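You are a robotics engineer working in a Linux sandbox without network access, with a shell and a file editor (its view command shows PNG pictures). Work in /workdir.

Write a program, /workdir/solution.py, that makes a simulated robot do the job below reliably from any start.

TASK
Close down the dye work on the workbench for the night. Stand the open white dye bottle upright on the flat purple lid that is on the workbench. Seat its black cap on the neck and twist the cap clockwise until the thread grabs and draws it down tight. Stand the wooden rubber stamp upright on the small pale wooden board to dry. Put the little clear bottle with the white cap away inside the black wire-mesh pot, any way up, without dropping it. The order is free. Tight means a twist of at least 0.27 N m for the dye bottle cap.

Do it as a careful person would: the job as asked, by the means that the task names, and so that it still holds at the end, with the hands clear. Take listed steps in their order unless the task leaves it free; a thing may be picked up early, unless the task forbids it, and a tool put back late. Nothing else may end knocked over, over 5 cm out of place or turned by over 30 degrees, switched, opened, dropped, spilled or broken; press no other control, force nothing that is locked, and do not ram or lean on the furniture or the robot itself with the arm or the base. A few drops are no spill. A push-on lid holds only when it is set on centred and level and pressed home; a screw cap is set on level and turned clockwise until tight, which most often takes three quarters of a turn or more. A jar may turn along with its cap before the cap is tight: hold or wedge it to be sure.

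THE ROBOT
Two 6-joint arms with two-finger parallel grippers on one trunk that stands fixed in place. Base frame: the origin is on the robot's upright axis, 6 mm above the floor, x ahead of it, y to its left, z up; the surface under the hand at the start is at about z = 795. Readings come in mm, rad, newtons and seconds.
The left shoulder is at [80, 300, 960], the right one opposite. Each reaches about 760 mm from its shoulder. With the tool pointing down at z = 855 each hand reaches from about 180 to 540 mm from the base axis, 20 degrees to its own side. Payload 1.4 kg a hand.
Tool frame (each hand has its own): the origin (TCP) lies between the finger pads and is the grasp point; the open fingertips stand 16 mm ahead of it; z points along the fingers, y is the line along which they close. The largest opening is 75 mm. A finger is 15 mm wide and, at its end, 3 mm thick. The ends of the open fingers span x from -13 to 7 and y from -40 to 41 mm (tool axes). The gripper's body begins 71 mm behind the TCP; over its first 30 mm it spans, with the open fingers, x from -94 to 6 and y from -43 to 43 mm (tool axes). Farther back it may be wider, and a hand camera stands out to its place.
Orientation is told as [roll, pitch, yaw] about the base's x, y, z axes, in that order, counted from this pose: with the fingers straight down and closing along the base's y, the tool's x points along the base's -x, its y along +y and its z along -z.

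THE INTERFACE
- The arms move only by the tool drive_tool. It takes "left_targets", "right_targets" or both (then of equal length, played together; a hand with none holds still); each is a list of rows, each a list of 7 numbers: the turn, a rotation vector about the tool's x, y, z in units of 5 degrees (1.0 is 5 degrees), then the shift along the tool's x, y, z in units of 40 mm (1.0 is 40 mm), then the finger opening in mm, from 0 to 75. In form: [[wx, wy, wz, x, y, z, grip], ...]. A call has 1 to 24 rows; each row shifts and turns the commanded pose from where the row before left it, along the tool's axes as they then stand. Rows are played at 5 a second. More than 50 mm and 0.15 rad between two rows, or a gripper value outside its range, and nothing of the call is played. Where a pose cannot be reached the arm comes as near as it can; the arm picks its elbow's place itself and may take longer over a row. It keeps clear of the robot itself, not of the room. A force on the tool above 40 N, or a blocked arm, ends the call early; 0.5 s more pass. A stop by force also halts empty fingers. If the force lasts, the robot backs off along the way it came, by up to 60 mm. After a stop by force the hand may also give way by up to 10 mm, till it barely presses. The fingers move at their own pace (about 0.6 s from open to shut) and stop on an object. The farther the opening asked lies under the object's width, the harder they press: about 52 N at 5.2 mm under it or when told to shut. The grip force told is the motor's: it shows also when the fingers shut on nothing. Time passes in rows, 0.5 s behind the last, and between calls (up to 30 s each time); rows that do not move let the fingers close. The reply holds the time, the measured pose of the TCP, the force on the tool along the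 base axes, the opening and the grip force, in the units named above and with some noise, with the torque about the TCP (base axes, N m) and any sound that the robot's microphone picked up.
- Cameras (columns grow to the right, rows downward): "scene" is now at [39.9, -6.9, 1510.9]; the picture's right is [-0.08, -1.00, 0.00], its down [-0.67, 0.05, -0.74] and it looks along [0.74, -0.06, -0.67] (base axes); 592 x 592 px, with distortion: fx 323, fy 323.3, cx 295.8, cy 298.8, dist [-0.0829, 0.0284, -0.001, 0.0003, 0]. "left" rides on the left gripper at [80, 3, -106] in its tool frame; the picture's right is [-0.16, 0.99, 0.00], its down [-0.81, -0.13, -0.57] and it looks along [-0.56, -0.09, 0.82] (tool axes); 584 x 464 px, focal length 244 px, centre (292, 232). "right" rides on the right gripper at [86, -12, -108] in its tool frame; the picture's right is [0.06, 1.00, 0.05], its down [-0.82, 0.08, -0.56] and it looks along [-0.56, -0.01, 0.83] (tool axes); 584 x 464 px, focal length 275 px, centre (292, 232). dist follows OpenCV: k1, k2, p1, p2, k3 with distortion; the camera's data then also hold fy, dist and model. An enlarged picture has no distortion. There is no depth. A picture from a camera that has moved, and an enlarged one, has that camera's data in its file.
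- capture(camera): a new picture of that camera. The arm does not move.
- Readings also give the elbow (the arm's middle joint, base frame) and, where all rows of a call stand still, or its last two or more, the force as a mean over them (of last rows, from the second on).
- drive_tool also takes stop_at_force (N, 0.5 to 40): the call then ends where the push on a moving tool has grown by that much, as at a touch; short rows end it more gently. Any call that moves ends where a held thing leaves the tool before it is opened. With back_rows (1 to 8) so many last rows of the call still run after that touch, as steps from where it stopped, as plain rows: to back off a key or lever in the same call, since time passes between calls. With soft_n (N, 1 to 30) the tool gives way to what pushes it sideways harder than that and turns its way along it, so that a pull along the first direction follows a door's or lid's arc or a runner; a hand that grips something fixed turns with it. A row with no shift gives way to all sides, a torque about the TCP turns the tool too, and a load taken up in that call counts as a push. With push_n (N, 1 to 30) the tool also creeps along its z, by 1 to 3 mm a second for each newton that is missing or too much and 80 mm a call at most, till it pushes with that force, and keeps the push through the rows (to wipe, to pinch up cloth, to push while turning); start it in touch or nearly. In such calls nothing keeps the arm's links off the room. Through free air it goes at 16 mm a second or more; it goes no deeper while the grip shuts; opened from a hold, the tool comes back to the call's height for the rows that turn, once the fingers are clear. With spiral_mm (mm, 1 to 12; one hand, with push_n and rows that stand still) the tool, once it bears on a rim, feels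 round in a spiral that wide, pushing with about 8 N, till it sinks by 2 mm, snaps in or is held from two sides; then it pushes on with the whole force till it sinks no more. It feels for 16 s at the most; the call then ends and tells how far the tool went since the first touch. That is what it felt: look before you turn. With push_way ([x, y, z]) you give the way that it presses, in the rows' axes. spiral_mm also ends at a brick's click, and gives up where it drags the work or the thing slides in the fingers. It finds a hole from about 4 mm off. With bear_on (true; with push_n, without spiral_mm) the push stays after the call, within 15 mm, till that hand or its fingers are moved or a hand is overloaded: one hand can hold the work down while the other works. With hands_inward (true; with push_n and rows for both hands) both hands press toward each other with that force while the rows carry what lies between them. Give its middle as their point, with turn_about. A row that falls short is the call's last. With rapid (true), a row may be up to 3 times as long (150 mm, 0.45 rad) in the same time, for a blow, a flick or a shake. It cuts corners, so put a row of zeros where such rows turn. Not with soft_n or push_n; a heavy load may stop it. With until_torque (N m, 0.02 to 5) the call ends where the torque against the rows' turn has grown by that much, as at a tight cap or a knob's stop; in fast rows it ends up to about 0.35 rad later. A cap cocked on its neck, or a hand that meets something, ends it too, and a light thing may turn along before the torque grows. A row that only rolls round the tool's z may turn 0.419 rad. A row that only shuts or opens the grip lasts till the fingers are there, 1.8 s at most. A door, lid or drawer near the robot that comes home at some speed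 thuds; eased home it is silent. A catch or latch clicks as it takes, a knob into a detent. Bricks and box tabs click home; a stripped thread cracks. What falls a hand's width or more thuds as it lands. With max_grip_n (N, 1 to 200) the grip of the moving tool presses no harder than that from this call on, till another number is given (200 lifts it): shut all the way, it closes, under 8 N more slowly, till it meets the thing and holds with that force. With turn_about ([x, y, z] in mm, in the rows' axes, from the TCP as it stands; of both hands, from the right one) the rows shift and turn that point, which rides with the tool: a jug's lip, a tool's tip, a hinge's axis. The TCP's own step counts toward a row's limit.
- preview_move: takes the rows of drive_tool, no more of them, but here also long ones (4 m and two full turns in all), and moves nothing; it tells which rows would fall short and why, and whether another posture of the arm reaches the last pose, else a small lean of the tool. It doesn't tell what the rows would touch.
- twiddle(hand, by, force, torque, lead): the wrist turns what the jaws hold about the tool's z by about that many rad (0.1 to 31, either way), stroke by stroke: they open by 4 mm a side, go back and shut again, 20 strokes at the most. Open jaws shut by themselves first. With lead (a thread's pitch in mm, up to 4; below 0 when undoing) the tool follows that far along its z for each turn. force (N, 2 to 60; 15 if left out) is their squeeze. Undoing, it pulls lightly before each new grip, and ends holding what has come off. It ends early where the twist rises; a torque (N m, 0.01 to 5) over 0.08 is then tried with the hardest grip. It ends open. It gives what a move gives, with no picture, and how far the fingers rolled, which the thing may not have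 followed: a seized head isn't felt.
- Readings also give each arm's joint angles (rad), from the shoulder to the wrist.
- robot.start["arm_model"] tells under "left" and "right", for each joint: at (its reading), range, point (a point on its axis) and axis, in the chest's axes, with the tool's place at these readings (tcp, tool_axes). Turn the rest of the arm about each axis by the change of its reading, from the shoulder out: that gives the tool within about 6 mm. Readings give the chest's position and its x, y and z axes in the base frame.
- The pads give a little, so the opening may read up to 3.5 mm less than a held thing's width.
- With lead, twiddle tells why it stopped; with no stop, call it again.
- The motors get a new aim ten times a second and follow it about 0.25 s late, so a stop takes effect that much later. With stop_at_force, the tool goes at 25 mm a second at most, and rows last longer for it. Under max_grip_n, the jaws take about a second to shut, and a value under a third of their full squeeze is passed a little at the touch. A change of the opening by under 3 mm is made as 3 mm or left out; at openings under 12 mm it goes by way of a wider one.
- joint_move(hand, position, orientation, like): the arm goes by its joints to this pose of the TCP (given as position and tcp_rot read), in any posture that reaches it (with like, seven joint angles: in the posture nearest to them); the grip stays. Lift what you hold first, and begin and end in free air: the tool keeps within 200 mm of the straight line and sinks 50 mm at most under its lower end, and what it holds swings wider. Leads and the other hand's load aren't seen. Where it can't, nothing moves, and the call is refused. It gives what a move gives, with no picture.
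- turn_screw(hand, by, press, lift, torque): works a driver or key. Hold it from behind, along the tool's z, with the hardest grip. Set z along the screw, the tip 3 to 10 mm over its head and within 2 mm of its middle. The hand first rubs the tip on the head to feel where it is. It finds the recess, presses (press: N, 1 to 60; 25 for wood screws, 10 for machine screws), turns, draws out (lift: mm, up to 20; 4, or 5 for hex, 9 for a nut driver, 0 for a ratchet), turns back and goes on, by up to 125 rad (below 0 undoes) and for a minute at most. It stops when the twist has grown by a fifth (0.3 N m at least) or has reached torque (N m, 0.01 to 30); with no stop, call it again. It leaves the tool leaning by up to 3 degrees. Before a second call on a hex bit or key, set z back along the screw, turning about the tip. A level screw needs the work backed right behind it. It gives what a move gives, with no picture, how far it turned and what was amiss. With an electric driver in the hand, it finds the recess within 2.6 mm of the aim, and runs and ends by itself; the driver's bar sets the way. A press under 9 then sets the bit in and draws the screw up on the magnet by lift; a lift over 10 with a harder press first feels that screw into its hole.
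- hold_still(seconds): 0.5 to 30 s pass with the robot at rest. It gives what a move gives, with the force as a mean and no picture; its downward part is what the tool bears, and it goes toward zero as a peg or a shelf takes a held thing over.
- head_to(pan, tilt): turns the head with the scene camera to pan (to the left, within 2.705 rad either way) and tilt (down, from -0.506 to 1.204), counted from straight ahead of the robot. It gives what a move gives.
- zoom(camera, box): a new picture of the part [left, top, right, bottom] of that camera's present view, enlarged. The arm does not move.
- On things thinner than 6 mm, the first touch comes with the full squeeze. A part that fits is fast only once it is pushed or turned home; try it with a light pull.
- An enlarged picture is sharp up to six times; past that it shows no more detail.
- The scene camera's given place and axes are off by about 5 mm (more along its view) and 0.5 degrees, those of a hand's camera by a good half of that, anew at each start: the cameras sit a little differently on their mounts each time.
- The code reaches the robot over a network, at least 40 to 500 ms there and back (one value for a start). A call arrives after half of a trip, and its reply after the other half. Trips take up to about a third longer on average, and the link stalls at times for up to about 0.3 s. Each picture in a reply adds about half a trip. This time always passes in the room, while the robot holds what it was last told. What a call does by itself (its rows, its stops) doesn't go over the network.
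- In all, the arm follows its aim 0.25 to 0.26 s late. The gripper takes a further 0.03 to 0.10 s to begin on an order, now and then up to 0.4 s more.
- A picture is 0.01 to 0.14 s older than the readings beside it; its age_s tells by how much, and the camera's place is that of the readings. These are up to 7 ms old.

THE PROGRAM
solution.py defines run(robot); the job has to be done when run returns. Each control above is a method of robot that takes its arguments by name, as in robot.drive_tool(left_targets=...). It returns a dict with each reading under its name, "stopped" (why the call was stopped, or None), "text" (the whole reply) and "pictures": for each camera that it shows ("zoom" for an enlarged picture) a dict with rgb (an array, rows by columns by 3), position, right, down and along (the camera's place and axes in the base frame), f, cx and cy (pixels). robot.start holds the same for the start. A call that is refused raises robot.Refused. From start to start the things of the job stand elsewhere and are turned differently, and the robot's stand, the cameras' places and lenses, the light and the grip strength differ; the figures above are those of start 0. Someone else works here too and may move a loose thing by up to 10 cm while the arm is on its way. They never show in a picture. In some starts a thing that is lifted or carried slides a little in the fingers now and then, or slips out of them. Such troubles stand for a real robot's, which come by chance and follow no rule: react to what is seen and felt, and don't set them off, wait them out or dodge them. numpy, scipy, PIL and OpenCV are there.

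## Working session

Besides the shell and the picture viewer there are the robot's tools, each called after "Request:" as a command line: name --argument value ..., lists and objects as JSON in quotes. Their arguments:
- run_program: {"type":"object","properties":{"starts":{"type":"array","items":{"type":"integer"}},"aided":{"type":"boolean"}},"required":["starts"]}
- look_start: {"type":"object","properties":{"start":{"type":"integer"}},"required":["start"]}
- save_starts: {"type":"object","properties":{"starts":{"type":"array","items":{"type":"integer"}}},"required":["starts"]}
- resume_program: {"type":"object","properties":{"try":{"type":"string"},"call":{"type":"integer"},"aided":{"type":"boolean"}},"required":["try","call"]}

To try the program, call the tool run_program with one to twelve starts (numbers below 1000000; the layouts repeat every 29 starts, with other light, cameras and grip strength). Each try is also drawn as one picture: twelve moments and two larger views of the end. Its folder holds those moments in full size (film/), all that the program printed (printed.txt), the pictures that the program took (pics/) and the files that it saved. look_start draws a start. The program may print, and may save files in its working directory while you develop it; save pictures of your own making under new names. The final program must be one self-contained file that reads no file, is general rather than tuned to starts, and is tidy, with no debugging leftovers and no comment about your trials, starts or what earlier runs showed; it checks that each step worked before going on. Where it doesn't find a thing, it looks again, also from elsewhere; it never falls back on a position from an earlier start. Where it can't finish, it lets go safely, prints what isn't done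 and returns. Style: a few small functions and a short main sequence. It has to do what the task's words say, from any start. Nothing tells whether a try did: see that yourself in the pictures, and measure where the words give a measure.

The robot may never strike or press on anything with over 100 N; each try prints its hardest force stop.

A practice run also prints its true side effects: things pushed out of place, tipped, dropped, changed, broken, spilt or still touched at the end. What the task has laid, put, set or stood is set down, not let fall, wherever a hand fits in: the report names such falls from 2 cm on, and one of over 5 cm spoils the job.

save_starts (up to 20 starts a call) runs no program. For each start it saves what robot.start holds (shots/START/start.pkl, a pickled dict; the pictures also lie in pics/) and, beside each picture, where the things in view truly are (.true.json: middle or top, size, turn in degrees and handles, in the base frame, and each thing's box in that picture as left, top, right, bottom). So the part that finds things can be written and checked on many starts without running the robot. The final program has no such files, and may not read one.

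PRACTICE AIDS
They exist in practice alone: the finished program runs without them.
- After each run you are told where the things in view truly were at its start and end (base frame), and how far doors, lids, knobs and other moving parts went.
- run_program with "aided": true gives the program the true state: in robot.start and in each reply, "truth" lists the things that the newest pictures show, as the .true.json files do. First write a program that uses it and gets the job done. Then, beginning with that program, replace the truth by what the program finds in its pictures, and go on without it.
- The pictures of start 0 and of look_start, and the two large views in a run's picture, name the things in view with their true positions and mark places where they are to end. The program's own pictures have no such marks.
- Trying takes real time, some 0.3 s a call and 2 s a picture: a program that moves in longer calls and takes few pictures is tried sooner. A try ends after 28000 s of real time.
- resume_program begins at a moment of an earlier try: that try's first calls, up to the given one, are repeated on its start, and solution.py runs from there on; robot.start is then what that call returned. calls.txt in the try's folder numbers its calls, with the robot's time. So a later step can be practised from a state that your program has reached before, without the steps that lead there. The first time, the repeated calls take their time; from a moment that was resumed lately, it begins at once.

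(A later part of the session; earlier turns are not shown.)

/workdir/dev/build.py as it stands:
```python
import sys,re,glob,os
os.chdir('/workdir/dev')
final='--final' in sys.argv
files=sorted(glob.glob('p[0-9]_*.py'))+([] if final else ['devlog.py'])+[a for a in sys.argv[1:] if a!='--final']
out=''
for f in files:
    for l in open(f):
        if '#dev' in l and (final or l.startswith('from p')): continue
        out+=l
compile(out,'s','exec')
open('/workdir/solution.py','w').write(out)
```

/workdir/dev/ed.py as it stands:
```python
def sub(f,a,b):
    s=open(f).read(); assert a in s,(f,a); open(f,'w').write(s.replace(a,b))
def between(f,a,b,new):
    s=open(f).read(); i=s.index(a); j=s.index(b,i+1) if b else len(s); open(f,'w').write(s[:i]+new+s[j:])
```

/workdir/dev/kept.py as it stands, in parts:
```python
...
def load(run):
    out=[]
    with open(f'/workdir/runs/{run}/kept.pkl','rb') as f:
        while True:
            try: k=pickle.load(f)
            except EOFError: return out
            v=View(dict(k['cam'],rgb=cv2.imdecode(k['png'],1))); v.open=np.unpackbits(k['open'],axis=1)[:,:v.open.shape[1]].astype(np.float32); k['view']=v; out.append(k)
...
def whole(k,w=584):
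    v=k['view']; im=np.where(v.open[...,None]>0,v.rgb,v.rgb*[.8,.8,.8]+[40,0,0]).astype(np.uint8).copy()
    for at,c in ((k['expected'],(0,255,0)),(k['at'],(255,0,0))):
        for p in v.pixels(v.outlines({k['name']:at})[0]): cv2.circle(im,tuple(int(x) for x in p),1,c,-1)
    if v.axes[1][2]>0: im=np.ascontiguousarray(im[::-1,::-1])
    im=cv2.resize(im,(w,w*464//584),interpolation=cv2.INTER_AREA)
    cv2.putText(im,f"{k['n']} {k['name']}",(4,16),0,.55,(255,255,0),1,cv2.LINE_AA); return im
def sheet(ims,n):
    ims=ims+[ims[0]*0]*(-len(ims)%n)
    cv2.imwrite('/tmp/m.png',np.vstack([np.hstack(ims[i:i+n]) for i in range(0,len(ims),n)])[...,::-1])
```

View /tmp/m.png

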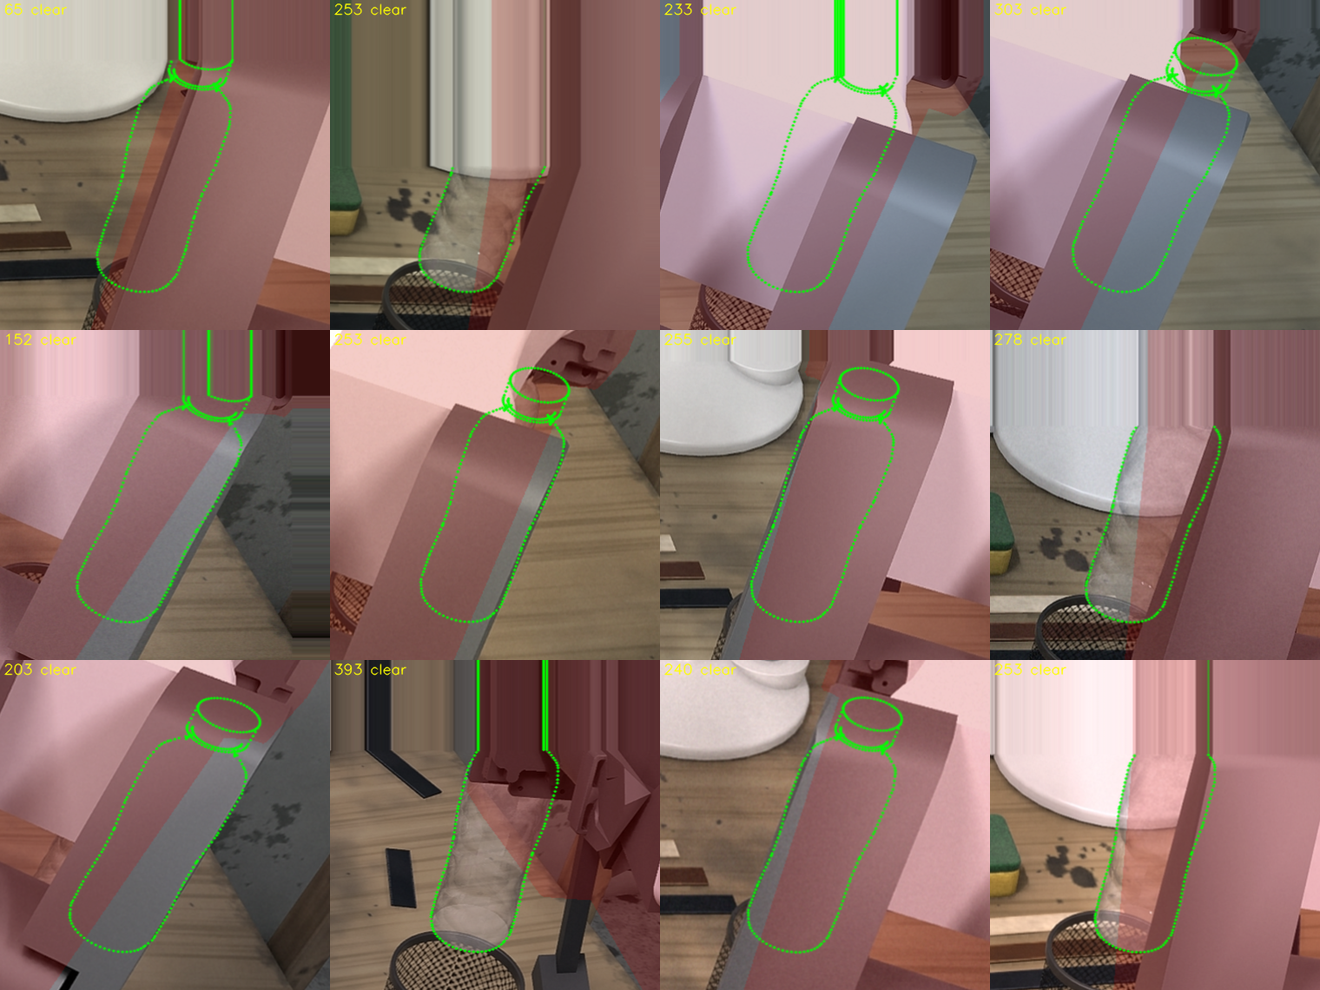

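```bash
cd /workdir/dev; rm -f e_.py; python3 -c "
from ed import *
sub('p8_steps.py','min(2.5 * shown.mean(), 1)','min(3 * shown.mean(), 1)')
sub('p8_steps.py','min(2 * shown.mean() + 1e-9, 1)','min(3 * shown.mean() + 1e-9, 1)')
"; time python3 sim.py stamp,cap,dye,clear 22 13 14 19 25 0; python3 build.py job.py
```

```text
22 st g50 r35 d69 h44 | ca g25 r50 d17 h67 | ca g13 r20 d19 h169 | dy g23 r42 d20 h61 | cl g12 r50 d123 h129
13 st g36 r54 d44 h44 | ca g36 r54 d56 h62 | ca g37 r19 d56 h175 | dy g45 r54 d56 h62 | cl g22 r33 d89 h129
14 st g25 r12 d77 h114 | ca g36 r51 d42 h62 | ca g37 r16 d42 h168 | dy g90 r51 d40 h60 | cl g26 r51 d112 h129
19 st g46 r53 d140 h44 | ca g33 r53 d38 h68 | ca g37 r2 d42 h168 | dy g34 r53 d42 h55 | cl g34 r33 d35 h133
25 st g18 r6 d47 h45 | ca g30 r49 d42 h35 | ca g12 r23 d42 h183 | dy g109 r49 d42 h55 | cl g16 r17 d42 h129
0 st g57 r20 d88 h44 | ca g38 r48 d42 h63 | ca g20 r23 d42 h168 | dy g87 r48 d42 h55 | cl g44 r22 d62 h51 | cl g23 r48 d4 h129
real	0m49.799s
user	0m48.985s
sys	0m0.299s
```

Request:
run_program --starts '[196,225,228,203,254,257,216,217]'

```text
start 196: the program ran to its end; ended at 707 s after 390 calls; force stops 0; side effects: dye bottle/cap tipped; picture: runs/035_start196/film.png
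truly, at the start (base frame, mm): small bottle middle [549.0, -290.0, 881.0], turned -131.0 degrees; pen pot middle [82.0, -777.0, 856.0], turned 119.0 degrees; roller box lid middle [363.0, -529.0, 817.0], turned 57.0 degrees; rubber stamp middle [385.0, -352.0, 846.0], turned -148.0 degrees; test board middle [484.0, -392.0, 811.0], turned -171.0 degrees; bottle cap middle [549.0, -290.0, 952.0], turned -131.0 degrees; 19 mm leather strap middle [456.0, -573.0, 808.0], its own corners [[346.0, -643.0, 808.0], [127.0, -865.0, 808.0], [809.0, -310.0, 808.0], [537.0, -488.0, 808.0]], 100% lying open; dye roller middle [671.0, 509.0, 828.0], turned to -0.0 degrees (shut 0.0, open 360.0); roller box middle [656.0, 527.0, 823.0], turned -52.0 degrees; 19 mm leather strap middle [487.0, -587.0, 808.0], its own corners [[356.0, -673.0, 808.0], [157.0, -879.0, 808.0], [840.0, -324.0, 808.0], [828.0, -309.0, 808.0]], 100% lying open; roller box flap middle [647.0, 550.0, 837.0], turned to -0.0 degrees (shut 0.0, open 115.0); 19 mm leather strap middle [518.0, -601.0, 808.0], its own corners [[366.0, -703.0, 808.0], [187.0, -892.0, 808.0], [869.0, -336.0, 808.0], [857.0, -322.0, 808.0]], 100% lying open; 19 mm leather strap middle [638.0, 601.0, 708.0], its own corners [[538.0, 727.0, 495.0], [523.0, 715.0, 495.0], [731.0, 481.0, 492.0], [746.0, 494.0, 492.0]], 45% lying open; sandpaper piece middle [720.0, 603.0, 812.0], its own corners [[677.0, 625.0, 807.0], [709.0, 557.0, 807.0], [762.0, 581.0, 807.0], [730.0, 649.0, 807.0]], 100% lying open
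truly, at the end (base frame, mm): small bottle middle [86.0, -779.0, 885.0], turned 122.0 degrees; pen pot middle [82.0, -777.0, 856.0], turned 119.0 degrees; dye bottle middle [578.0, -187.0, 878.0], turned 162.0 degrees; roller box lid middle [363.0, -529.0, 817.0], turned 57.0 degrees; rubber stamp middle [480.0, -394.0, 855.0], turned -104.0 degrees; test board middle [484.0, -392.0, 811.0], turned -171.0 degrees
truly, parts that move: dye roller turns from 0 (shut) to 360 (open) degrees: -0 at the start, -0 to -0 on the way, -0 at the end; roller box flap turns from 0 (shut) to 115 (open) degrees: -0 at the start, -0 to -0 on the way, -0 at the end; peg jaw turns from 0 (shut) to 27 (open) degrees: -0 at the start, -0 to -0 on the way, -0 at the end; peg jaw turns from 0 (shut) to 27 (open) degrees: -0 at the start, -0 to -0 on the way, -0 at the end; peg jaw turns from 0 (shut) to 27 (open) degrees: -0 at the start, -0 to -0 on the way, -0 at the end; peg jaw turns from 0 (shut) to 27 (open) degrees: -0 at the start, -0 to -0 on the way, -0 at the end; desk fan vanes turns from 0 (shut) to 180 (open) degrees: 0 at the start, 0 to 0 on the way, 0 at the end; desk fan speed dial turns from 0 (shut) to 120 (open) degrees: 0 at the start, 0 to 0 on the way, 0 at the end
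Setback: the cap or the dye bottle is not where it should be
Setback: the cap is no longer where it was
Setback: the cap is not between the fingers
Setback: the cap is not between the fingers
Setback: the left arm was stopped: stopped in row 7 (right hand): the held thing left the tool; the commanded pose is now the measured one
Setback: the left arm was stopped: out of reach
Setback: the left arm was stopped: out of reach
Not done: the cap on the dye
Not done: the dye on the lid

start 225: the program ran to its end; ended at 784 s after 409 calls; force stops 0; side effects: dye bottle tipped; spilled 129 ml or g; bench box lid was pushed out of place; something was spilt; picture: runs/035_start225/film.png
truly, at the start (base frame, mm): small bottle middle [549.0, -290.0, 881.0], turned -131.0 degrees; pen pot middle [82.0, -777.0, 856.0], turned 119.0 degrees; roller box lid middle [363.0, -529.0, 817.0], turned 57.0 degrees; rubber stamp middle [385.0, -352.0, 846.0], turned -148.0 degrees; test board middle [484.0, -392.0, 811.0], turned -171.0 degrees; bottle cap middle [549.0, -290.0, 952.0], turned -131.0 degrees; 19 mm leather strap middle [456.0, -573.0, 808.0], its own corners [[346.0, -643.0, 808.0], [127.0, -865.0, 808.0], [809.0, -310.0, 808.0], [537.0, -488.0, 808.0]], 100% lying open; 19 mm leather strap middle [487.0, -587.0, 808.0], its own corners [[356.0, -673.0, 808.0], [157.0, -879.0, 808.0], [840.0, -324.0, 808.0], [828.0, -309.0, 808.0]], 100% lying open; roller box middle [656.0, 527.0, 823.0], turned -52.0 degrees; roller box flap middle [647.0, 550.0, 837.0], turned to -0.0 degrees (shut 0.0, open 115.0); 19 mm leather strap middle [518.0, -601.0, 808.0], its own corners [[366.0, -703.0, 808.0], [187.0, -892.0, 808.0], [869.0, -336.0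, 808.0], [857.0, -322.0, 808.0]], 100% lying open; 19 mm leather strap middle [638.0, 601.0, 708.0], its own corners [[538.0, 727.0, 495.0], [523.0, 715.0, 495.0], [731.0, 481.0, 492.0], [746.0, 494.0, 492.0]], 45% lying open
truly, at the end (base frame, mm): small bottle middle [87.0, -781.0, 885.0], turned 138.0 degrees; pen pot middle [82.0, -777.0, 856.0], turned 119.0 degrees; dye bottle middle [243.0, -591.0, 835.0], turned 64.0 degrees; roller box lid middle [221.0, -671.0, 817.0], turned 64.0 degrees; rubber stamp middle [488.0, -390.0, 855.0], turned -79.0 degrees; test board middle [488.0, -392.0, 811.0], turned -167.0 degrees
truly, parts that move: roller box flap turns from 0 (shut) to 115 (open) degrees: -0 at the start, -0 to -0 on the way, -0 at the end; dye roller turns from 0 (shut) to 360 (open) degrees: -0 at the start, -0 to -0 on the way, -0 at the end; peg jaw turns from 0 (shut) to 27 (open) degrees: -0 at the start, -0 to -0 on the way, -0 at the end; peg jaw turns from 0 (shut) to 27 (open) degrees: -0 at the start, -0 to -0 on the way, -0 at the end; peg jaw turns from 0 (shut) to 27 (open) degrees: -0 at the start, -0 to -0 on the way, -0 at the end; peg jaw turns from 0 (shut) to 27 (open) degrees: -0 at the start, -0 to -0 on the way, -0 at the end; desk fan vanes turns from 0 (shut) to 180 (open) degrees: 0 at the start, 0 to 0 on the way, 0 at the end; desk fan speed dial turns from 0 (shut) to 120 (open) degrees: 0 at the start, 0 to 0 on the way, 0 at the end
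Setback: the cap or the dye bottle is not where it should be
Setback: the dye is not to be seen
Setback: the left arm was stopped: out of reach
Setback: the left arm was stopped: out of reach
Setback: the dye is not to be seen
Setback: the dye is not to be seen
Not done: the cap on the dye
Not done: the dye on the lid

start 228: the program ran to its end; ended at 494 s after 283 calls; force stops 0; side effects: none; picture: runs/035_start228/film.png
truly, at the start (base frame, mm): small bottle middle [650.0, 118.0, 869.0], turned -101.0 degrees; pen pot middle [577.0, -500.0, 844.0], turned 8.0 degrees; dye bottle middle [559.0, -360.0, 866.0], turned -1.0 degrees; roller box lid middle [572.0, -128.0, 805.0], turned 170.0 degrees; rubber stamp middle [647.0, 216.0, 834.0], turned 33.0 degrees; test board middle [641.0, 47.0, 799.0], turned 88.0 degrees; dye bottle cap middle [626.0, -268.0, 802.0], turned 15.0 degrees; bottle cap middle [650.0, 118.0, 940.0], turned -101.0 degrees
truly, at the end (base frame, mm): small bottle middle [577.0, -513.0, 873.0], turned -160.0 degrees; pen pot middle [577.0, -501.0, 844.0], turned 8.0 degrees; dye bottle middle [576.0, -125.0, 886.0], turned 24.0 degrees; roller box lid middle [573.0, -128.0, 805.0], turned 170.0 degrees; rubber stamp middle [641.0, 45.0, 843.0], turned 73.0 degrees; test board middle [641.0, 47.0, 799.0], turned 88.0 degrees; dye bottle cap middle [576.0, -125.0, 952.0], turned 120.0 degrees
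truly, parts that move: roller box flap turns from 0 (shut) to 115 (open) degrees: -0 at the start, -0 to -0 on the way, -0 at the end; peg jaw turns from 0 (shut) to 27 (open) degrees: -0 at the start, -0 to -0 on the way, -0 at the end; peg jaw turns from 0 (shut) to 27 (open) degrees: -0 at the start, -0 to -0 on the way, -0 at the end; peg jaw turns from 0 (shut) to 27 (open) degrees: -0 at the start, -0 to -0 on the way, -0 at the end; dye roller turns from 0 (shut) to 360 (open) degrees: -0 at the start, -0 to -0 on the way, -0 at the end; desk fan vanes turns from 0 (shut) to 180 (open) degrees: 0 at the start, 0 to 0 on the way, 0 at the end

start 203: the program ran to its end; ended at 576 s after 323 calls; force stops 0; side effects: none; picture: runs/035_start203/film.png
truly, at the start (base frame, mm): small bottle middle [729.0, 253.0, 869.0], turned -104.0 degrees; pen pot middle [593.0, -400.0, 843.0], turned -153.0 degrees; dye bottle middle [655.0, -167.0, 865.0], turned 178.0 degrees; roller box lid middle [549.0, -62.0, 804.0], turned 80.0 degrees; rubber stamp middle [566.0, 117.0, 833.0], turned -135.0 degrees; test board middle [693.0, 32.0, 799.0], turned -10.0 degrees; dye bottle cap middle [581.0, -191.0, 802.0], turned 19.0 degrees; bottle cap middle [729.0, 253.0, 940.0], turned -104.0 degrees; 19 mm leather strap middle [745.0, -77.0, 796.0], its own corners [[716.0, -205.0, 796.0], [718.0, -516.0, 796.0], [809.0, 359.0, 796.0], [742.0, 41.0, 796.0]], 100% lying open
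truly, at the end (base frame, mm): small bottle middle [598.0, -402.0, 873.0], turned -157.0 degrees; pen pot middle [593.0, -400.0, 843.0], turned -153.0 degrees; dye bottle middle [551.0, -58.0, 885.0], turned -168.0 degrees; roller box lid middle [549.0, -62.0, 804.0], turned 80.0 degrees; rubber stamp middle [689.0, 30.0, 842.0], turned -115.0 degrees; test board middle [693.0, 32.0, 799.0], turned -10.0 degrees; dye bottle cap middle [551.0, -58.0, 952.0], turned -125.0 degrees
truly, parts that move: roller box flap turns from 0 (shut) to 115 (open) degrees: -0 at the start, -0 to -0 on the way, -0 at the end; dye roller turns from 0 (shut) to 360 (open) degrees: -0 at the start, -0 to -0 on the way, -0 at the end; peg jaw turns from 0 (shut) to 27 (open) degrees: -0 at the start, -0 to -0 on the way, -0 at the end; peg jaw turns from 0 (shut) to 27 (open) degrees: -0 at the start, -0 to -0 on the way, -0 at the end; buckle prong turns from 0 (shut) to 170 (open) degrees: -0 at the start, -0 to -0 on the way, -0 at the end; peg jaw turns from 0 (shut) to 27 (open) degrees: -0 at the start, -0 to -0 on the way, -0 at the end; desk fan vanes turns from 0 (shut) to 180 (open) degrees: 0 at the start, 0 to 0 on the way, 0 at the end

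start 254: the program ran to its end; ended at 1307 s after 693 calls; force stops 0; side effects: none; picture: runs/035_start254/film.png
truly, at the start (base frame, mm): small bottle middle [549.0, -290.0, 881.0], turned -131.0 degrees; pen pot middle [82.0, -777.0, 856.0], turned 119.0 degrees; roller box lid middle [363.0, -529.0, 817.0], turned 57.0 degrees; rubber stamp middle [385.0, -352.0, 846.0], turned -148.0 degrees; test board middle [484.0, -392.0, 811.0], turned -171.0 degrees; bottle cap middle [549.0, -290.0, 952.0], turned -131.0 degrees; 19 mm leather strap middle [456.0, -573.0, 808.0], its own corners [[346.0, -643.0, 808.0], [127.0, -865.0, 808.0], [809.0, -310.0, 808.0], [537.0, -488.0, 808.0]], 100% lying open; 19 mm leather strap middle [487.0, -587.0, 808.0], its own corners [[356.0, -673.0, 808.0], [157.0, -879.0, 808.0], [840.0, -324.0, 808.0], [828.0, -309.0, 808.0]], 100% lying open; dye roller middle [671.0, 509.0, 828.0], turned to -0.0 degrees (shut 0.0, open 360.0); roller box middle [656.0, 527.0, 823.0], turned -52.0 degrees; roller box flap middle [647.0, 550.0, 837.0], turned to -0.0 degrees (shut 0.0, open 115.0); 19 mm leather strap middle [518.0, -601.0, 808.0], its own corners [[366.0, -703.0, 808.0], [187.0, -892.0, 808.0], [869.0, -336.0, 808.0], [857.0, -322.0, 808.0]], 100% lying open; 19 mm leather strap middle [638.0, 601.0, 708.0], its own corners [[538.0, 727.0, 495.0], [523.0, 715.0, 495.0], [731.0, 481.0, 492.0], [746.0, 494.0, 492.0]], 45% lying open
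truly, at the end (base frame, mm): small bottle middle [82.0, -779.0, 885.0], turned 157.0 degrees; pen pot middle [82.0, -777.0, 856.0], turned 119.0 degrees; dye bottle middle [348.0, -334.0, 878.0], turned 121.0 degrees; roller box lid middle [363.0, -529.0, 817.0], turned 57.0 degrees; rubber stamp middle [486.0, -391.0, 855.0], turned -102.0 degrees; test board middle [484.0, -392.0, 811.0], turned -171.0 degrees
truly, parts that move: dye roller turns from 0 (shut) to 360 (open) degrees: -0 at the start, -0 to -0 on the way, -0 at the end; roller box flap turns from 0 (shut) to 115 (open) degrees: -0 at the start, -0 to -0 on the way, -0 at the end; desk fan vanes turns from 0 (shut) to 180 (open) degrees: 0 at the start, 0 to 0 on the way, 0 at the end; peg jaw turns from 0 (shut) to 27 (open) degrees: -0 at the start, -0 to -0 on the way, -0 at the end; peg jaw turns from 0 (shut) to 27 (open) degrees: -0 at the start, -0 to -0 on the way, -0 at the end; peg jaw turns from 0 (shut) to 27 (open) degrees: -0 at the start, -0 to -0 on the way, -0 at the end; desk fan speed dial turns from 0 (shut) to 120 (open) degrees: 0 at the start, 0 to 0 on the way, 0 at the end
Setback: the cap or the dye bottle is not where it should be
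Setback: the cap or the dye bottle is not where it should be
Setback: the cap or the dye bottle is not where it should be
Setback: the cap or the dye bottle is not where it should be
Setback: the cap or the dye bottle is not where it should be
Setback: the cap or the dye bottle is not where it should be
Setback: the cap or the dye bottle is not where it should be
Not done: the cap on the dye
Not done: the dye on the lid

start 257: the program ran to its end; ended at 664 s after 367 calls; force stops 0; side effects: none; picture: runs/035_start257/film.png
truly, at the start (base frame, mm): small bottle middle [650.0, 118.0, 869.0], turned -101.0 degrees; pen pot middle [577.0, -500.0, 844.0], turned 8.0 degrees; dye bottle middle [559.0, -360.0, 866.0], turned -1.0 degrees; roller box lid middle [572.0, -128.0, 805.0], turned 170.0 degrees; rubber stamp middle [647.0, 216.0, 834.0], turned 33.0 degrees; test board middle [641.0, 47.0, 799.0], turned 88.0 degrees; dye bottle cap middle [626.0, -268.0, 802.0], turned 15.0 degrees; bottle cap middle [650.0, 118.0, 940.0], turned -101.0 degrees
truly, at the end (base frame, mm): small bottle middle [577.0, -511.0, 873.0], turned -159.0 degrees; pen pot middle [577.0, -500.0, 844.0], turned 8.0 degrees; dye bottle middle [576.0, -126.0, 886.0], turned 22.0 degrees; roller box lid middle [572.0, -128.0, 805.0], turned 170.0 degrees; rubber stamp middle [646.0, 36.0, 843.0], turned 46.0 degrees; test board middle [641.0, 47.0, 799.0], turned 88.0 degrees; dye bottle cap middle [576.0, -126.0, 952.0], turned 123.0 degrees
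truly, parts that move: peg jaw turns from 0 (shut) to 27 (open) degrees: -0 at the start, -0 to -0 on the way, -0 at the end; peg jaw turns from 0 (shut) to 27 (open) degrees: -0 at the start, -0 to -0 on the way, -0 at the end; roller box flap turns from 0 (shut) to 115 (open) degrees: -0 at the start, -0 to -0 on the way, -0 at the end; dye roller turns from 0 (shut) to 360 (open) degrees: -0 at the start, -0 to -0 on the way, -0 at the end; peg jaw turns from 0 (shut) to 27 (open) degrees: -0 at the start, -0 to -0 on the way, -0 at the end; desk fan vanes turns from 0 (shut) to 180 (open) degrees: 0 at the start, 0 to 0 on the way, 0 at the end

start 216: the program ran to its end; ended at 486 s after 286 calls; force stops 0; side effects: none; picture: runs/035_start216/film.png
truly, at the start (base frame, mm): small bottle middle [690.0, -204.0, 875.0], turned -134.0 degrees; pen pot middle [244.0, -738.0, 850.0], turned -175.0 degrees; dye bottle middle [472.0, -560.0, 872.0], turned 104.0 degrees; roller box lid middle [511.0, -364.0, 811.0], turned -35.0 degrees; rubber stamp middle [599.0, -167.0, 840.0], turned 144.0 degrees; test board middle [664.0, -318.0, 805.0], turned 29.0 degrees; bottle cap middle [690.0, -204.0, 946.0], turned -134.0 degrees; 19 mm leather strap middle [616.0, -509.0, 802.0], its own corners [[518.0, -595.0, 802.0], [336.0, -848.0, 802.0], [925.0, -195.0, 802.0], [684.0, -412.0, 802.0]], 100% lying open; 19 mm leather strap middle [649.0, -518.0, 802.0], its own corners [[533.0, -623.0, 802.0], [368.0, -856.0, 802.0], [957.0, -203.0, 802.0], [943.0, -191.0, 802.0]], 100% lying open; 19 mm leather strap middle [682.0, -527.0, 802.0], its own corners [[548.0, -651.0, 802.0], [400.0, -865.0, 802.0], [989.0, -211.0, 802.0], [974.0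, -199.0, 802.0]], 100% lying open; dye roller middle [663.0, 594.0, 822.0], turned to -0.0 degrees (shut 0.0, open 360.0); roller box middle [645.0, 609.0, 817.0], turned -43.0 degrees
truly, at the end (base frame, mm): small bottle middle [247.0, -739.0, 879.0], turned 151.0 degrees; pen pot middle [244.0, -738.0, 850.0], turned -175.0 degrees; dye bottle middle [515.0, -366.0, 892.0], turned 120.0 degrees; roller box lid middle [511.0, -364.0, 811.0], turned -35.0 degrees; rubber stamp middle [667.0, -324.0, 849.0], turned 114.0 degrees; test board middle [664.0, -318.0, 805.0], turned 29.0 degrees; dye bottle cap middle [515.0, -366.0, 958.0], turned 111.0 degrees
truly, parts that move: dye roller turns from 0 (shut) to 360 (open) degrees: -0 at the start, -0 to -0 on the way, -0 at the end; peg jaw turns from 0 (shut) to 27 (open) degrees: -0 at the start, -0 to -0 on the way, -0 at the end; roller box flap turns from 0 (shut) to 115 (open) degrees: -0 at the start, -0 to -0 on the way, -0 at the end; peg jaw turns from 0 (shut) to 27 (open) degrees: -0 at the start, -0 to -0 on the way, -0 at the end; peg jaw turns from 0 (shut) to 27 (open) degrees: -0 at the start, -0 to -0 on the way, -0 at the end; desk fan vanes turns from 0 (shut) to 180 (open) degrees: 0 at the start, 0 to 0 on the way, 0 at the end; desk fan speed dial turns from 0 (shut) to 120 (open) degrees: 0 at the start, 0 to 0 on the way, 0 at the end

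start 217: the program ran to its end; ended at 489 s after 300 calls; force stops 0; side effects: none; picture: runs/035_start217/film.png
truly, at the start (base frame, mm): small bottle middle [626.0, -239.0, 875.0], turned 44.0 degrees; pen pot middle [341.0, -718.0, 849.0], turned -128.0 degrees; dye bottle middle [470.0, -597.0, 871.0], turned -160.0 degrees; roller box lid middle [490.0, -451.0, 810.0], turned 42.0 degrees; rubber stamp middle [739.0, -163.0, 839.0], turned -97.0 degrees; test board middle [670.0, -329.0, 805.0], turned -63.0 degrees; bottle cap middle [626.0, -239.0, 946.0], turned 44.0 degrees; 19 mm leather strap middle [624.0, -506.0, 801.0], its own corners [[527.0, -595.0, 801.0], [351.0, -852.0, 801.0], [925.0, -185.0, 801.0], [689.0, -408.0, 801.0]], 100% lying open; 19 mm leather strap middle [657.0, -515.0, 801.0], its own corners [[543.0, -622.0, 801.0], [383.0, -860.0, 801.0], [958.0, -193.0, 801.0], [943.0, -181.0, 801.0]], 100% lying open; 19 mm leather strap middle [689.0, -523.0, 801.0], its own corners [[558.0, -650.0, 801.0], [416.0, -867.0, 801.0], [989.0, -200.0, 801.0], [974.0, -188.0, 801.0]], 100% lying open; dye roller middle [645.0, 597.0, 821.0], turned to -0.0 degrees (shut 0.0, open 360.0); roller box middle [627.0, 612.0, 816.0], turned -42.0 degrees; dye roller middle [729.0, -595.0, 821.0], turned to -0.0 degrees (shut 0.0, open 360.0)
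truly, at the end (base frame, mm): small bottle middle [344.0, -723.0, 879.0], turned -18.0 degrees; pen pot middle [341.0, -718.0, 849.0], turned -128.0 degrees; dye bottle middle [493.0, -453.0, 891.0], turned -146.0 degrees; roller box lid middle [490.0, -451.0, 810.0], turned 42.0 degrees; rubber stamp middle [668.0, -331.0, 848.0], turned -22.0 degrees; test board middle [670.0, -329.0, 805.0], turned -63.0 degrees; dye bottle cap middle [493.0, -453.0, 958.0], turned 125.0 degrees
truly, parts that move: dye roller turns from 0 (shut) to 360 (open) degrees: -0 at the start, -0 to -0 on the way, -0 at the end; dye roller turns from 0 (shut) to 360 (open) degrees: -0 at the start, -0 to -0 on the way, -0 at the end; dye roller turns from 0 (shut) to 360 (open) degrees: -0 at the start, -0 to -0 on the way, -0 at the end; peg jaw turns from 0 (shut) to 27 (open) degrees: -0 at the start, -0 to -0 on the way, -0 at the end; peg jaw turns from 0 (shut) to 27 (open) degrees: -0 at the start, -0 to -0 on the way, -0 at the end; roller box flap turns from 0 (shut) to 115 (open) degrees: -0 at the start, -0 to -0 on the way, -0 at the end; desk fan vanes turns from 0 (shut) to 180 (open) degrees: 0 at the start, 0 to 0 on the way, 0 at the end
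```

```bash
cd /workdir/dev; for r in 196 225 254; do echo "== $r"; ./lg 035_start$r "sight|PLAN|SETBACK|cal |OFFSET|displ|lowered|spots" 130 | sed 's/true False//' | head -42; done
```

```text
== 196
cal left 0.62 [2.1 3.4 -3.2] [6.8 0.6 -12.8]
cal right 0.62 [-0.1 -4.4 -5.2] [-18. -9.1 8.5]
PLAN stamp board 0.69 right [382.1 -356.5 867.1] [-28. 47.] [480.1 -398.9 876.1] [16.7 47. ]
sight stamp 0.59 [-5.5 -14.9 0.9] shift [-12.5 5.8 7.7]
sight stamp 0.67 [2.8 3.2 -4.2] shift [-15.4 2.6 11.9]
sight board 0.69 [-4.4 18.4 3.7] shift [-11. -15.8 8.3]
sight board 0.65 [-0.1 1.5 -1.2] shift [-10.9 -17.2 9.5]
lowered -0.17
spots 2.94 [562.3 -197.1 805.1] 21372952228769.95 226.27
PLAN dye None 0.56 right [242.5 -667.7 890.1] [-63.6 53. ] [562.3 -197.1 890.1] [-0.5 53. ]
sight dye 0.6 [10.5 -11.2 1.3] shift [-21.4 -6.1 8.2]
sight dye 0.7 [2.5 -0.1 -0.4] shift [-23.9 -6. 8.6]
displ dye 0.79 0.36 [12.1 -2.9 0. ]
lowered -1.56
spots 1.96 [562.3 -197.1 805.1] 3.19 64.26
PLAN cap 3.19 [165.9 -562.7 823.6] [-19.4 53. ]
sight cap 0.85 [10. 11.1 11.7] shift [-33.9 -17.1 -3.2]
sight cap 0.84 [-2.8 -0.9 -6.4] shift [-31. -16.2 3.2]
sight dye 0.58 [-43.7 7.1 6.1] shift [12.6 -23.3 -2.9]
sight dye 0.68 [-1.7 1.6 11. ] shift [8.5 -0.9 -23.8]
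sight dye 0.57 [-5.9 6.6 2.3] shift [14.4 -7.6 -26. ]
OFFSET 0.76 0.34 [-6. -17.4 3.1]  yaw 63.95 corr [2.8 12.4 10.5]
SETBACK the cap or the dye bottle is not where it should be
cal left 0.63 [1.4 3.7 -2.8] [5.1 3.3 -13.6]
cal right 0.42 [1.3 -2.9 -6.9] [-0.2 -2. 4.3]
spots 1.64 [562.3 -197.1 805.1] 1.78 62.97
PLAN cap 1.78 [139.1 -561.9 823.6] [-24.6 50. ]
sight cap 0.84 [36.7 11.9 8.7] shift [-36.9 -14. -4.4]
SETBACK the cap is no longer where it was
cal left 0.63 [1.3 3.7 -3. ] [4.5 3.1 -13.3]
cal right 0.6 [0.1 -4.4 -5.4] [-14. -5.7 9.2]
PLAN clear pot 0.29 right [545.1 -296. 950.1] [18.4 56. ] [73.1 -780.4 954.1] [-88.4 56. ]
sight pot 0.78 [14. -1. 3.4] shift [-28. -4.7 5.9]
sight clear 0.53 [-16.6 7.7 -4.1] shift [-11.4 -12.4 10. ]
sight clear 0.58 [-0.2 -1.3 -1.1] shift [-11.2 -11.1 11.1]
displ clear 0.45 0.48 [-5.6 -0.5 0. ]
displ pot 0.43 0.2 [-8.9 -1.8 0. ]
lowered 0.74
spots 1.3 [515.2 -234.4 805.1] 5.36 62.96
PLAN cap 5.36 [138.9 -562.2 823.6] [-18.6 53. ]
sight cap 0.85 [9.4 11.5 11.3] shift [-37.4 -16.2 -5.5]
sight cap 0.83 [-3.8 -0. -6.4] shift [-33.6 -16.2 0.9]
== 225
cal left 0.57 [2.3 4. -3.8] [-2.7 5.8 -12.3]
cal right 0.51 [-1.1 -3.8 -5.5] [-8.3 -11. 4.5]
PLAN stamp board 0.7 right [379.3 -347.8 866.9] [-26.5 47. ] [477.5 -388.2 875.9] [18.1 47. ]
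sight stamp 0.67 [-4.7 -18.8 1.5] shift [-3.6 7.7 3. ]
sight stamp 0.64 [0.8 3.6 -3.7] shift [-4.4 4.1 6.7]
sight board 0.77 [-3.6 5.9 1.2] shift [-0.9 -1.8 5.5]
lowered 1.05
spots 3.37 [587.9 -199.9 804.9] 21372950425831.32 201.09
PLAN dye None 1.28 right [244.4 -663. 889.9] [-63.1 50. ] [587.9 -199.9 889.9] [-19.3 50. ]
sight dye 0.69 [16. 13.7 0.2] shift [-16.8 -15.6 5.3]
sight dye 0.72 [-0.4 -1.9 -0.3] shift [-16.4 -13.7 5.6]
displ dye 0.63 0.46 [8.3 23.2 -0. ]
lowered 1.75
spots 2.98 [587.9 -199.9 804.9] 241.86 45.95
PLAN dye None 2.25 right [603.1 -174.8 889.9] [-11. 68.] [587.9 -199.9 889.9] [-43.3 68. ]
sight dye 0.66 [-9.6 -22.7 -3.1] shift [-6.8 9.1 8.7]
sight dye 0.74 [0.4 2.1 -1.6] shift [-7.2 7. 10.4]
displ dye 0.0 104132927.93 [6.5 -33.2 0. ]
lowered 9.39
spots 2.35 [587.9 -199.9 804.9] 2.24 55.22
PLAN cap 2.24 [165.5 -558.3 823.4] [-25.3 53. ]
sight cap 0.83 [14.4 26.8 15.5] shift [-21.6 -19.9 -5.1]
sight cap 0.84 [-2.1 -1.6 -7.4] shift [-19.5 -18.2 2.3]
sight dye 0.72 [-29.4 -20.8 4. ] shift [9.9 2.6 -1.7]
sight dye 0.64 [-7.6 -0.2 12.7] shift [4.9 6. -25. ]
sight dye 0.46 [-4.9 3.5 4. ] shift [9.7 2.5 -29. ]
OFFSET 0.84 0.62 [-13.3 8.9 18.5]  yaw 64.76 corr [11. -9.8 -5. ]
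OFFSET 0.79 0.47 [0.1 -1. 5.2]  yaw 64.58 corr [-1. 1.6 1.8]
OFFSET 0.51 0.35 [0.9 1.2 -16.5]  yaw 64.13 corr [-5.5 -2. 6.8]
SETBACK the cap or the dye bottle is not where it should be
cal left 0.47 [2.5 4. -3.3] [2.2 6.2 -15.1]
cal left 0.26 [2.5 4. -3.3] [0. 0. 0.]
cal right 0.59 [-1.1 -4.6 -4.8] [-8.7 -2.6 2.4]
cal right 0.29 [-1.1 -4.6 -4.8] [0. 0. 0.]
PLAN stamp board 0.06 right [493.8 -407.2 875.9] [-13.9 53. ] [481.5 -387.2 875.9] [-5.7 53. ]
sight stamp 0.66 [9.3 -1.3 -10.9] shift [-9.3 1.3 10.9]
sight stamp 0.65 [-0.6 0.4 -0.3] shift [-8.7 0.9 11.2]
sight board 0.73 [-3. 3.5 1.8] shift [-5.7 -2.6 9.4]
lowered 0.28
PLAN clear pot 0.01 right [542.9 -285.4 949.9] [1.7 53. ] [75.9 -779.5 953.9] [-88.1 53. ]
sight pot 0.75 [22.3 12.9 6.6] shift [-28. -15.6 2.8]
sight clear 0.55 [-25.3 -19.9 -5.8] shift [-2.7 4.3 8.5]
== 254
cal left 0.6 [1.9 3.9 -3.4] [3.2 11.7 -7.1]
cal right 0.43 [-0.6 -4.6 -5.5] [-8.3 -2. 10.6]
PLAN stamp board 0.66 right [384.8 -346.7 870.3] [-26.2 50. ] [484.5 -387.8 879.3] [18.3 50. ]
sight stamp 0.64 [-3.8 -14.8 1.7] shift [-4.5 12.8 8.9]
sight stamp 0.64 [1.5 3.1 -4.1] shift [-6. 9.7 13. ]
sight board 0.8 [-3.4 12.4 1.6] shift [-2.6 -2.7 11.4]
sight board 0.78 [0.6 2.5 -1.2] shift [-3.1 -5.2 12.6]
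lowered -0.5
spots 1.76 [317.8 -346.8 808.3] 21372951370469.93 186.45
PLAN dye None 0.2 right [248.9 -659.5 893.3] [-62.3 53. ] [317.8 -346.8 893.3] [-34.4 53. ]
sight dye 0.73 [11.3 -1.1 1.8] shift [-14.5 -4.1 10.8]
sight dye 0.74 [-0.2 -1.4 -0.5] shift [-14.3 -2.7 11.4]
displ dye 0.0 0.0 [0. -0. 0.]
lowered 0.84
spots 1.07 [329.6 -330.7 808.3] 0.89 60.8
PLAN cap 0.89 [171.6 -554.2 826.8] [-35.9 38. ]
sight cap 0.85 [7.2 7.4 4.9] shift [-21.4 -10.1 6.4]
sight cap 0.82 [-5. -1.9 -1.5] shift [-16.4 -8.2 7.9]
sight dye 0.74 [-17.6 -4.7 0.4] shift [1.2 -3.5 7.5]
sight dye 0.68 [-7.9 -0.8 17.8] shift [11.2 12.5 -24.9]
sight dye 0.58 [-2.4 8.3 4. ] shift [13.6 4.2 -28.9]
OFFSET 0.9 0.63 [2. 1.4 19.2]  yaw 40.86 corr [-0.3 -4.5 0.7]
OFFSET 0.84 0.36 [6.7 8.5 -13.6]  yaw 40.84 corr [-5.7 -8.2 19.9]
OFFSET 0.92 0.69 [-4. -10.6 24.9]  yaw 40.87 corr [5.4 9.8 -18.3]
OFFSET 0.87 0.35 [4.1 7.1 -10.8]  yaw 40.74 corr [-3.8 -6.3 17.2]
SETBACK the cap or the dye bottle is not where it should be
cal left 0.54 [1.6 3.9 -2.7] [2.9 14.8 -10.6]
cal right 0.48 [-0.9 -4.6 -5.5] [-6.3 1.5 9.5]
spots 1.06 [329.6 -330.7 808.3] 0.87 62.78
PLAN cap 0.87 [173.7 -555.8 826.8] [-35.6 38. ]
sight cap 0.87 [16.8 11.9 3.9] shift [-23.1 -10.5 5.6]
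sight cap 0.81 [-6.7 -1.8 -2.4] shift [-16.4 -8.6 8. ]
sight dye 0.73 [-17.9 -5.4 0.6] shift [1.5 -3.2 7.4]
sight dye 0.68 [-8.4 1.6 14.5] shift [11.3 13.2 -25.1]
sight dye 0.59 [-2.3 8.6 3.7] shift [13.6 4.6 -28.7]
OFFSET 0.91 0.33 [-2.4 1.6 3.2]  yaw 41.33 corr [1.2 -4.3 14.6]
SETBACK the cap or the dye bottle is not where it should be
cal left 0.54 [1.5 4. -2.8] [2.8 14.4 -10.4]
cal right 0.49 [-0.9 -4.6 -5.5] [-6.4 0.7 9.2]
PLAN clear pot 0.11 right [548.3 -284.1 953.3] [-16.2 53. ] [81.3 -772.9 957.3] [-87.4 53. ]
sight pot 0.78 [15.2 2.2 0.6] shift [-21.5 -1.5 8.6]
sight clear 0.57 [-14.5 -13.1 -2.8] shift [-7. 11.7 11.4]
```

```bash
cd /workdir/dev; python3 -c "
from kept import *
ims=[]
for r in ('196','225','254'):
  K=load('035_start'+r)
  i=[j for j,k in enumerate(K) if k['name']=='neck']
  print(r,[K[j]['n'] for j in i])
  j=i[0]
  ims+=[whole(K[j-4],440),whole(K[j-1],440),whole(K[j],440)]
sheet(ims,3)
"
```

```text
196 [130]
225 [158, 162, 169]
254 [121, 125, 129, 133, 207, 353, 431, 434, 510, 585, 657]
```

View /tmp/m.png

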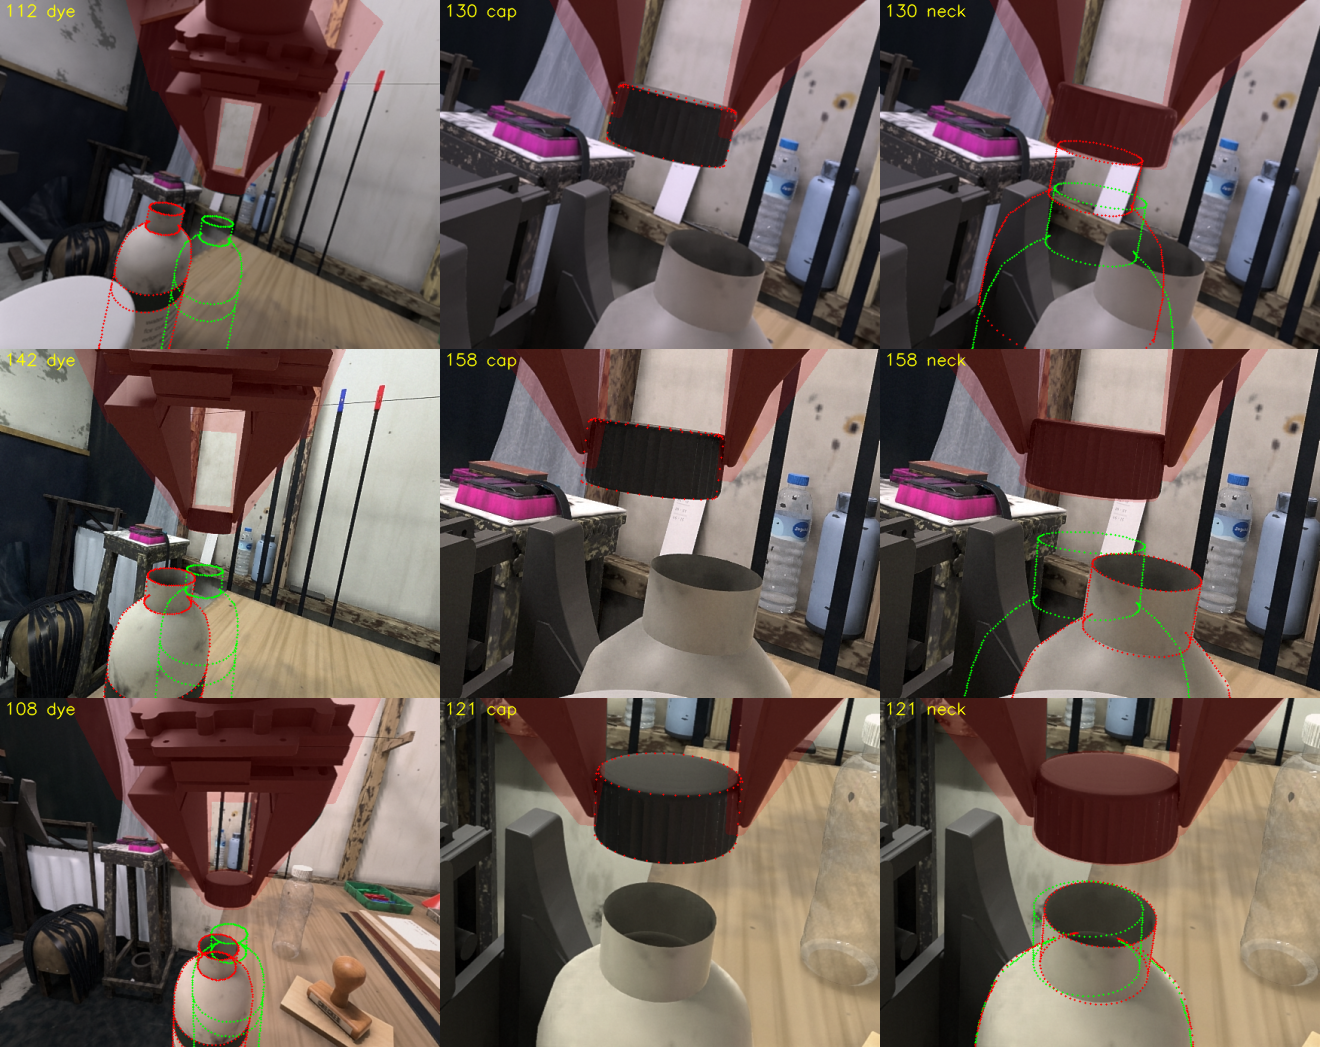

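```bash
cd /workdir/dev; python3 -c "
from kept import *
ims=[]
for r,ns in (('225',(162,169)),('254',(125,133,207,353))):
  ims+=[whole(k,440) for k in load('035_start'+r) if k['name']=='neck' and k['n'] in ns]
sheet(ims,3)
"; awk '/#16[2-9] /||f{f=1;print} /cal left/&&f{exit}' ../runs/035_start225/log.txt | grep -v "miss\|find" | sed 's/  */ /g; s/\[ /[/g; s/ T \[.*\] g/ g/; s/right hand out of reach.*short by/OOR/' | cut -c1-130 | head -70
```

```text
 #162 zoom right
OFFSET 0.79 0.47 [0.1 -1. 5.2] true False yaw 64.58 corr [-1. 1.6 1.8]
 #163 t327.0 r n3 [588.9 -213. 966.5] [5.1 -49. 56.5] F [-3.5 -0.6 -0.4] g 32.0 25.8 
 #164 t328.4 r n3 [589.2 -211.9 963.7] [5.6 -49.1 56.2] F [-3.2 0.7 -0.4] g 32.0 26.3 
 #165 t329.9 r n3 [590.6 -211.7 963.4] [5.3 -49.5 56.5] F [3.7 -1.5 2.1] g 32.0 26.1 
 #166 t331.3 r n3 [591.1 -211.4 962.7] [4.8 -49.8 56.8] F [1. 0.5 2.5] g 32.0 26.7 
 #167 t332.8 r n3 [591. -211.7 962.6] [4.8 -49.8 56.7] F [1.3 0.4 2.1] g 32.0 26.9 
 #168 t338.5 r n24 [585.1 -214.7 954.6] [7.3 -48.1 54.5] F [9.1 -2. 4.1] g 32.0 25.9 
 #169 zoom right
OFFSET 0.51 0.35 [0.9 1.2 -16.5] true False yaw 64.13 corr [-5.5 -2. 6.8]
SETBACK the cap or the dye bottle is not where it should be
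 #170 capture left
 #171 capture right
 #172 capture scene
 #173 t341.7 l n1 [577.9 -203.1 871.4] [144.6 -85. 174.1] F [-0.6 1.1 1. ] g 52.9 50.6 
 #174 t343.5 l n4 [577.9 -203.4 871.6] [144.5 -85. 174.2] F [-0.8 0.4 0.2] g 75.0 0.0 {'max_grip_n': 200} 
 #175 t346.3 l n9 [513.6 -139.8 860.9] [128.7 -85.1 -170. ] F [4.6 -5.4 -6. ] g 75.0 0.1 
travel left 3.2 [234. 93. 965.]
 #176 t350.2 l n15 [226.6 87.9 1001.2] [20.6 -76.1 -69. ] F [-2.2 -0.4 -4.1] g 75.0 0.1 
 #177 t351.4 l n0 [232.8 93.1 965.8] [1.1 -71.9 -51.1] F [0.7 1.4 0.2] g 75.0 0.2 {'hand': 'left', 'position': [233.65265461536563
 #178 t353.3 r n5 [578.3 -214.8 966.2] [7.8 -46.2 53.7] F [-7.1 -0.2 -4.8] g 32.0 26.7 
 #179 t354.9 r n4 [585. -216.5 976.5] [4.5 -47.3 56.1] F [-5. 1. -3.9] g 32.0 26.2 
travel right 70.93 [482. -267. 1020.] [241. -509. 858.] [165. -558. 858.]
 #180 t358.2 r n8 [506.3 -248.1 1015.5] [5.6 -47.5 57. ] F [5.4 -0.1 -1.5] g 32.0 26.5 
 #181 t360.6 r n8 [461.1 -333.1 982. ] [5.6 -47.7 41.1] F [3.6 0.1 -0.8] g 32.0 26.1 
 #182 t363.0 r n8 [420.9 -404.9 957.3] [2.6 -50.8 26.2] F [1.2 0.6 0.7] g 31.7 26.3 
 #183 t365.3 r n7 [372.6 -450.6 932.1] [3.1 -53.1 12.4] F [-1.3 1.8 6.7] g 32.0 26.3 
 #184 t368.0 r n7 [296.9 -471.4 862.3] [7.3 -45. -6.7] F [2.4 -1.5 -0.9] g 31.5 31.1 
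 #185 t370.3 r n7 [247. -500.4 852.1] [5.4 -48.1 -19.8] F [1.8 1.8 0.4] g 31.5 30.7 
 #186 t372.5 r n7 [185.4 -535.5 852.8] [6.5 -48.2 -34.5] F [1.6 3.7 0.2] g 31.5 31.8 
 #187 t374.0 r n3 [182.8 -537.1 853.3] [6.1 -48. -34.4] F [1.1 1.5 -2.2] g 31.5 30.6 
 #188 t375.5 r n3 [182.5 -539.6 852.7] [4.7 -48.3 -33.6] F [-1.2 0.2 1.1] g 31.5 31.4 
 #189 t376.9 r n3 [183. -541. 851.2] [4.3 -48.8 -33.2] F [1.3 0.3 2.1] g 31.5 31.3 
 #190 t378.4 r n3 [182.8 -540.8 850.6] [4.5 -49. -33.2] F [0.9 0.6 1.7] g 31.5 31.7 
 #191 t379.8 r n3 [183.5 -539. 847.6] [4.9 -48.9 -33.6] F [-1.3 -1.4 0.7] g 31.5 31.3 
 #192 t381.2 r n3 [182.9 -537.6 843.7] [5.5 -48.1 -33.9] F [-1.7 0.2 -0.5] g 31.5 31.4 
 #193 t382.6 r n3 [182.5 -537. 840.4] [4.8 -47.9 -33.6] F [-1.7 0.2 2.1] g 31.5 31.0 
 #194 t384.1 r n3 [181.8 -537. 835.8] [5.2 -47.7 -33.9] F [0.2 0.5 2.7] g 31.5 31.0 
 #195 t385.7 r n3 [184.6 -540.7 834.4] [4.7 -48.8 -33.1] F [-0.1 -1.5 4.1] g 31.5 31.2 
 #196 t387.1 r n3 [184.6 -541. 834. ] [4.3 -49.2 -32.8] F [-0.8 -1. 3.6] g 31.5 31.0 
 #197 t388.6 r n3 [185. -540.9 833.9] [4.5 -49.3 -33.1] F [0.3 -1.6 4.8] g 31.5 31.3 
 #198 t390.2 r n3 [184.9 -541.8 833.8] [4. -49.4 -32.6] F [-0.7 1. 1.4] g 31.5 30.6 
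 #199 t392.1 r n4 [185. -541.6 834. ] [4.3 -49.6 -32.8] F [-0.8 2.2 0.5] g 63.7 0.1 {'max_grip_n': 200} 
 #200 t394.7 r n9 [120.3 -507.9 882.9] [6.7 -48.6 -34.8] F [1.8 -0.5 -1.8] g 63.7 0.0 
travel right 5.25 [234. -93. 965.]
 #201 t400.1 r n22 [250.4 -80.3 962.8] [10.3 -67.2 37.8] F [-0.8 -1.9 -1.4] g 63.7 0.1 
 #202 t401.2 r n0 [234.9 -90.7 970.9] [1.7 -72.9 48.5] F [2.4 0.5 1.8] g 63.7 0.0 {'hand': 'right', 'position': [233.6526546153656
 #203 zoom scene
 #204 zoom scene
 #205 zoom scene
survey False board[481.5 -387.2 0. ] pot[75.9 -779.5 0. ] stamp[493.8 -407.2 9. ] clear[542.9 -285.3 0. ] cap[178.5 -573.3 0. ]
CHECKPOINT stamp2 205
travel left 2.4 [349. -45. 1045.]
 #206 t411.4 l n11 [340.7 -45.4 1075.2] [5.2 -39.2 -93.6] F [-4.1 4.1 -3.7] g 75.0 0.1 
 #207 capture left
cal left 0.47 [2.5 4. -3.3] [2.2 6.2 -15.1]
```

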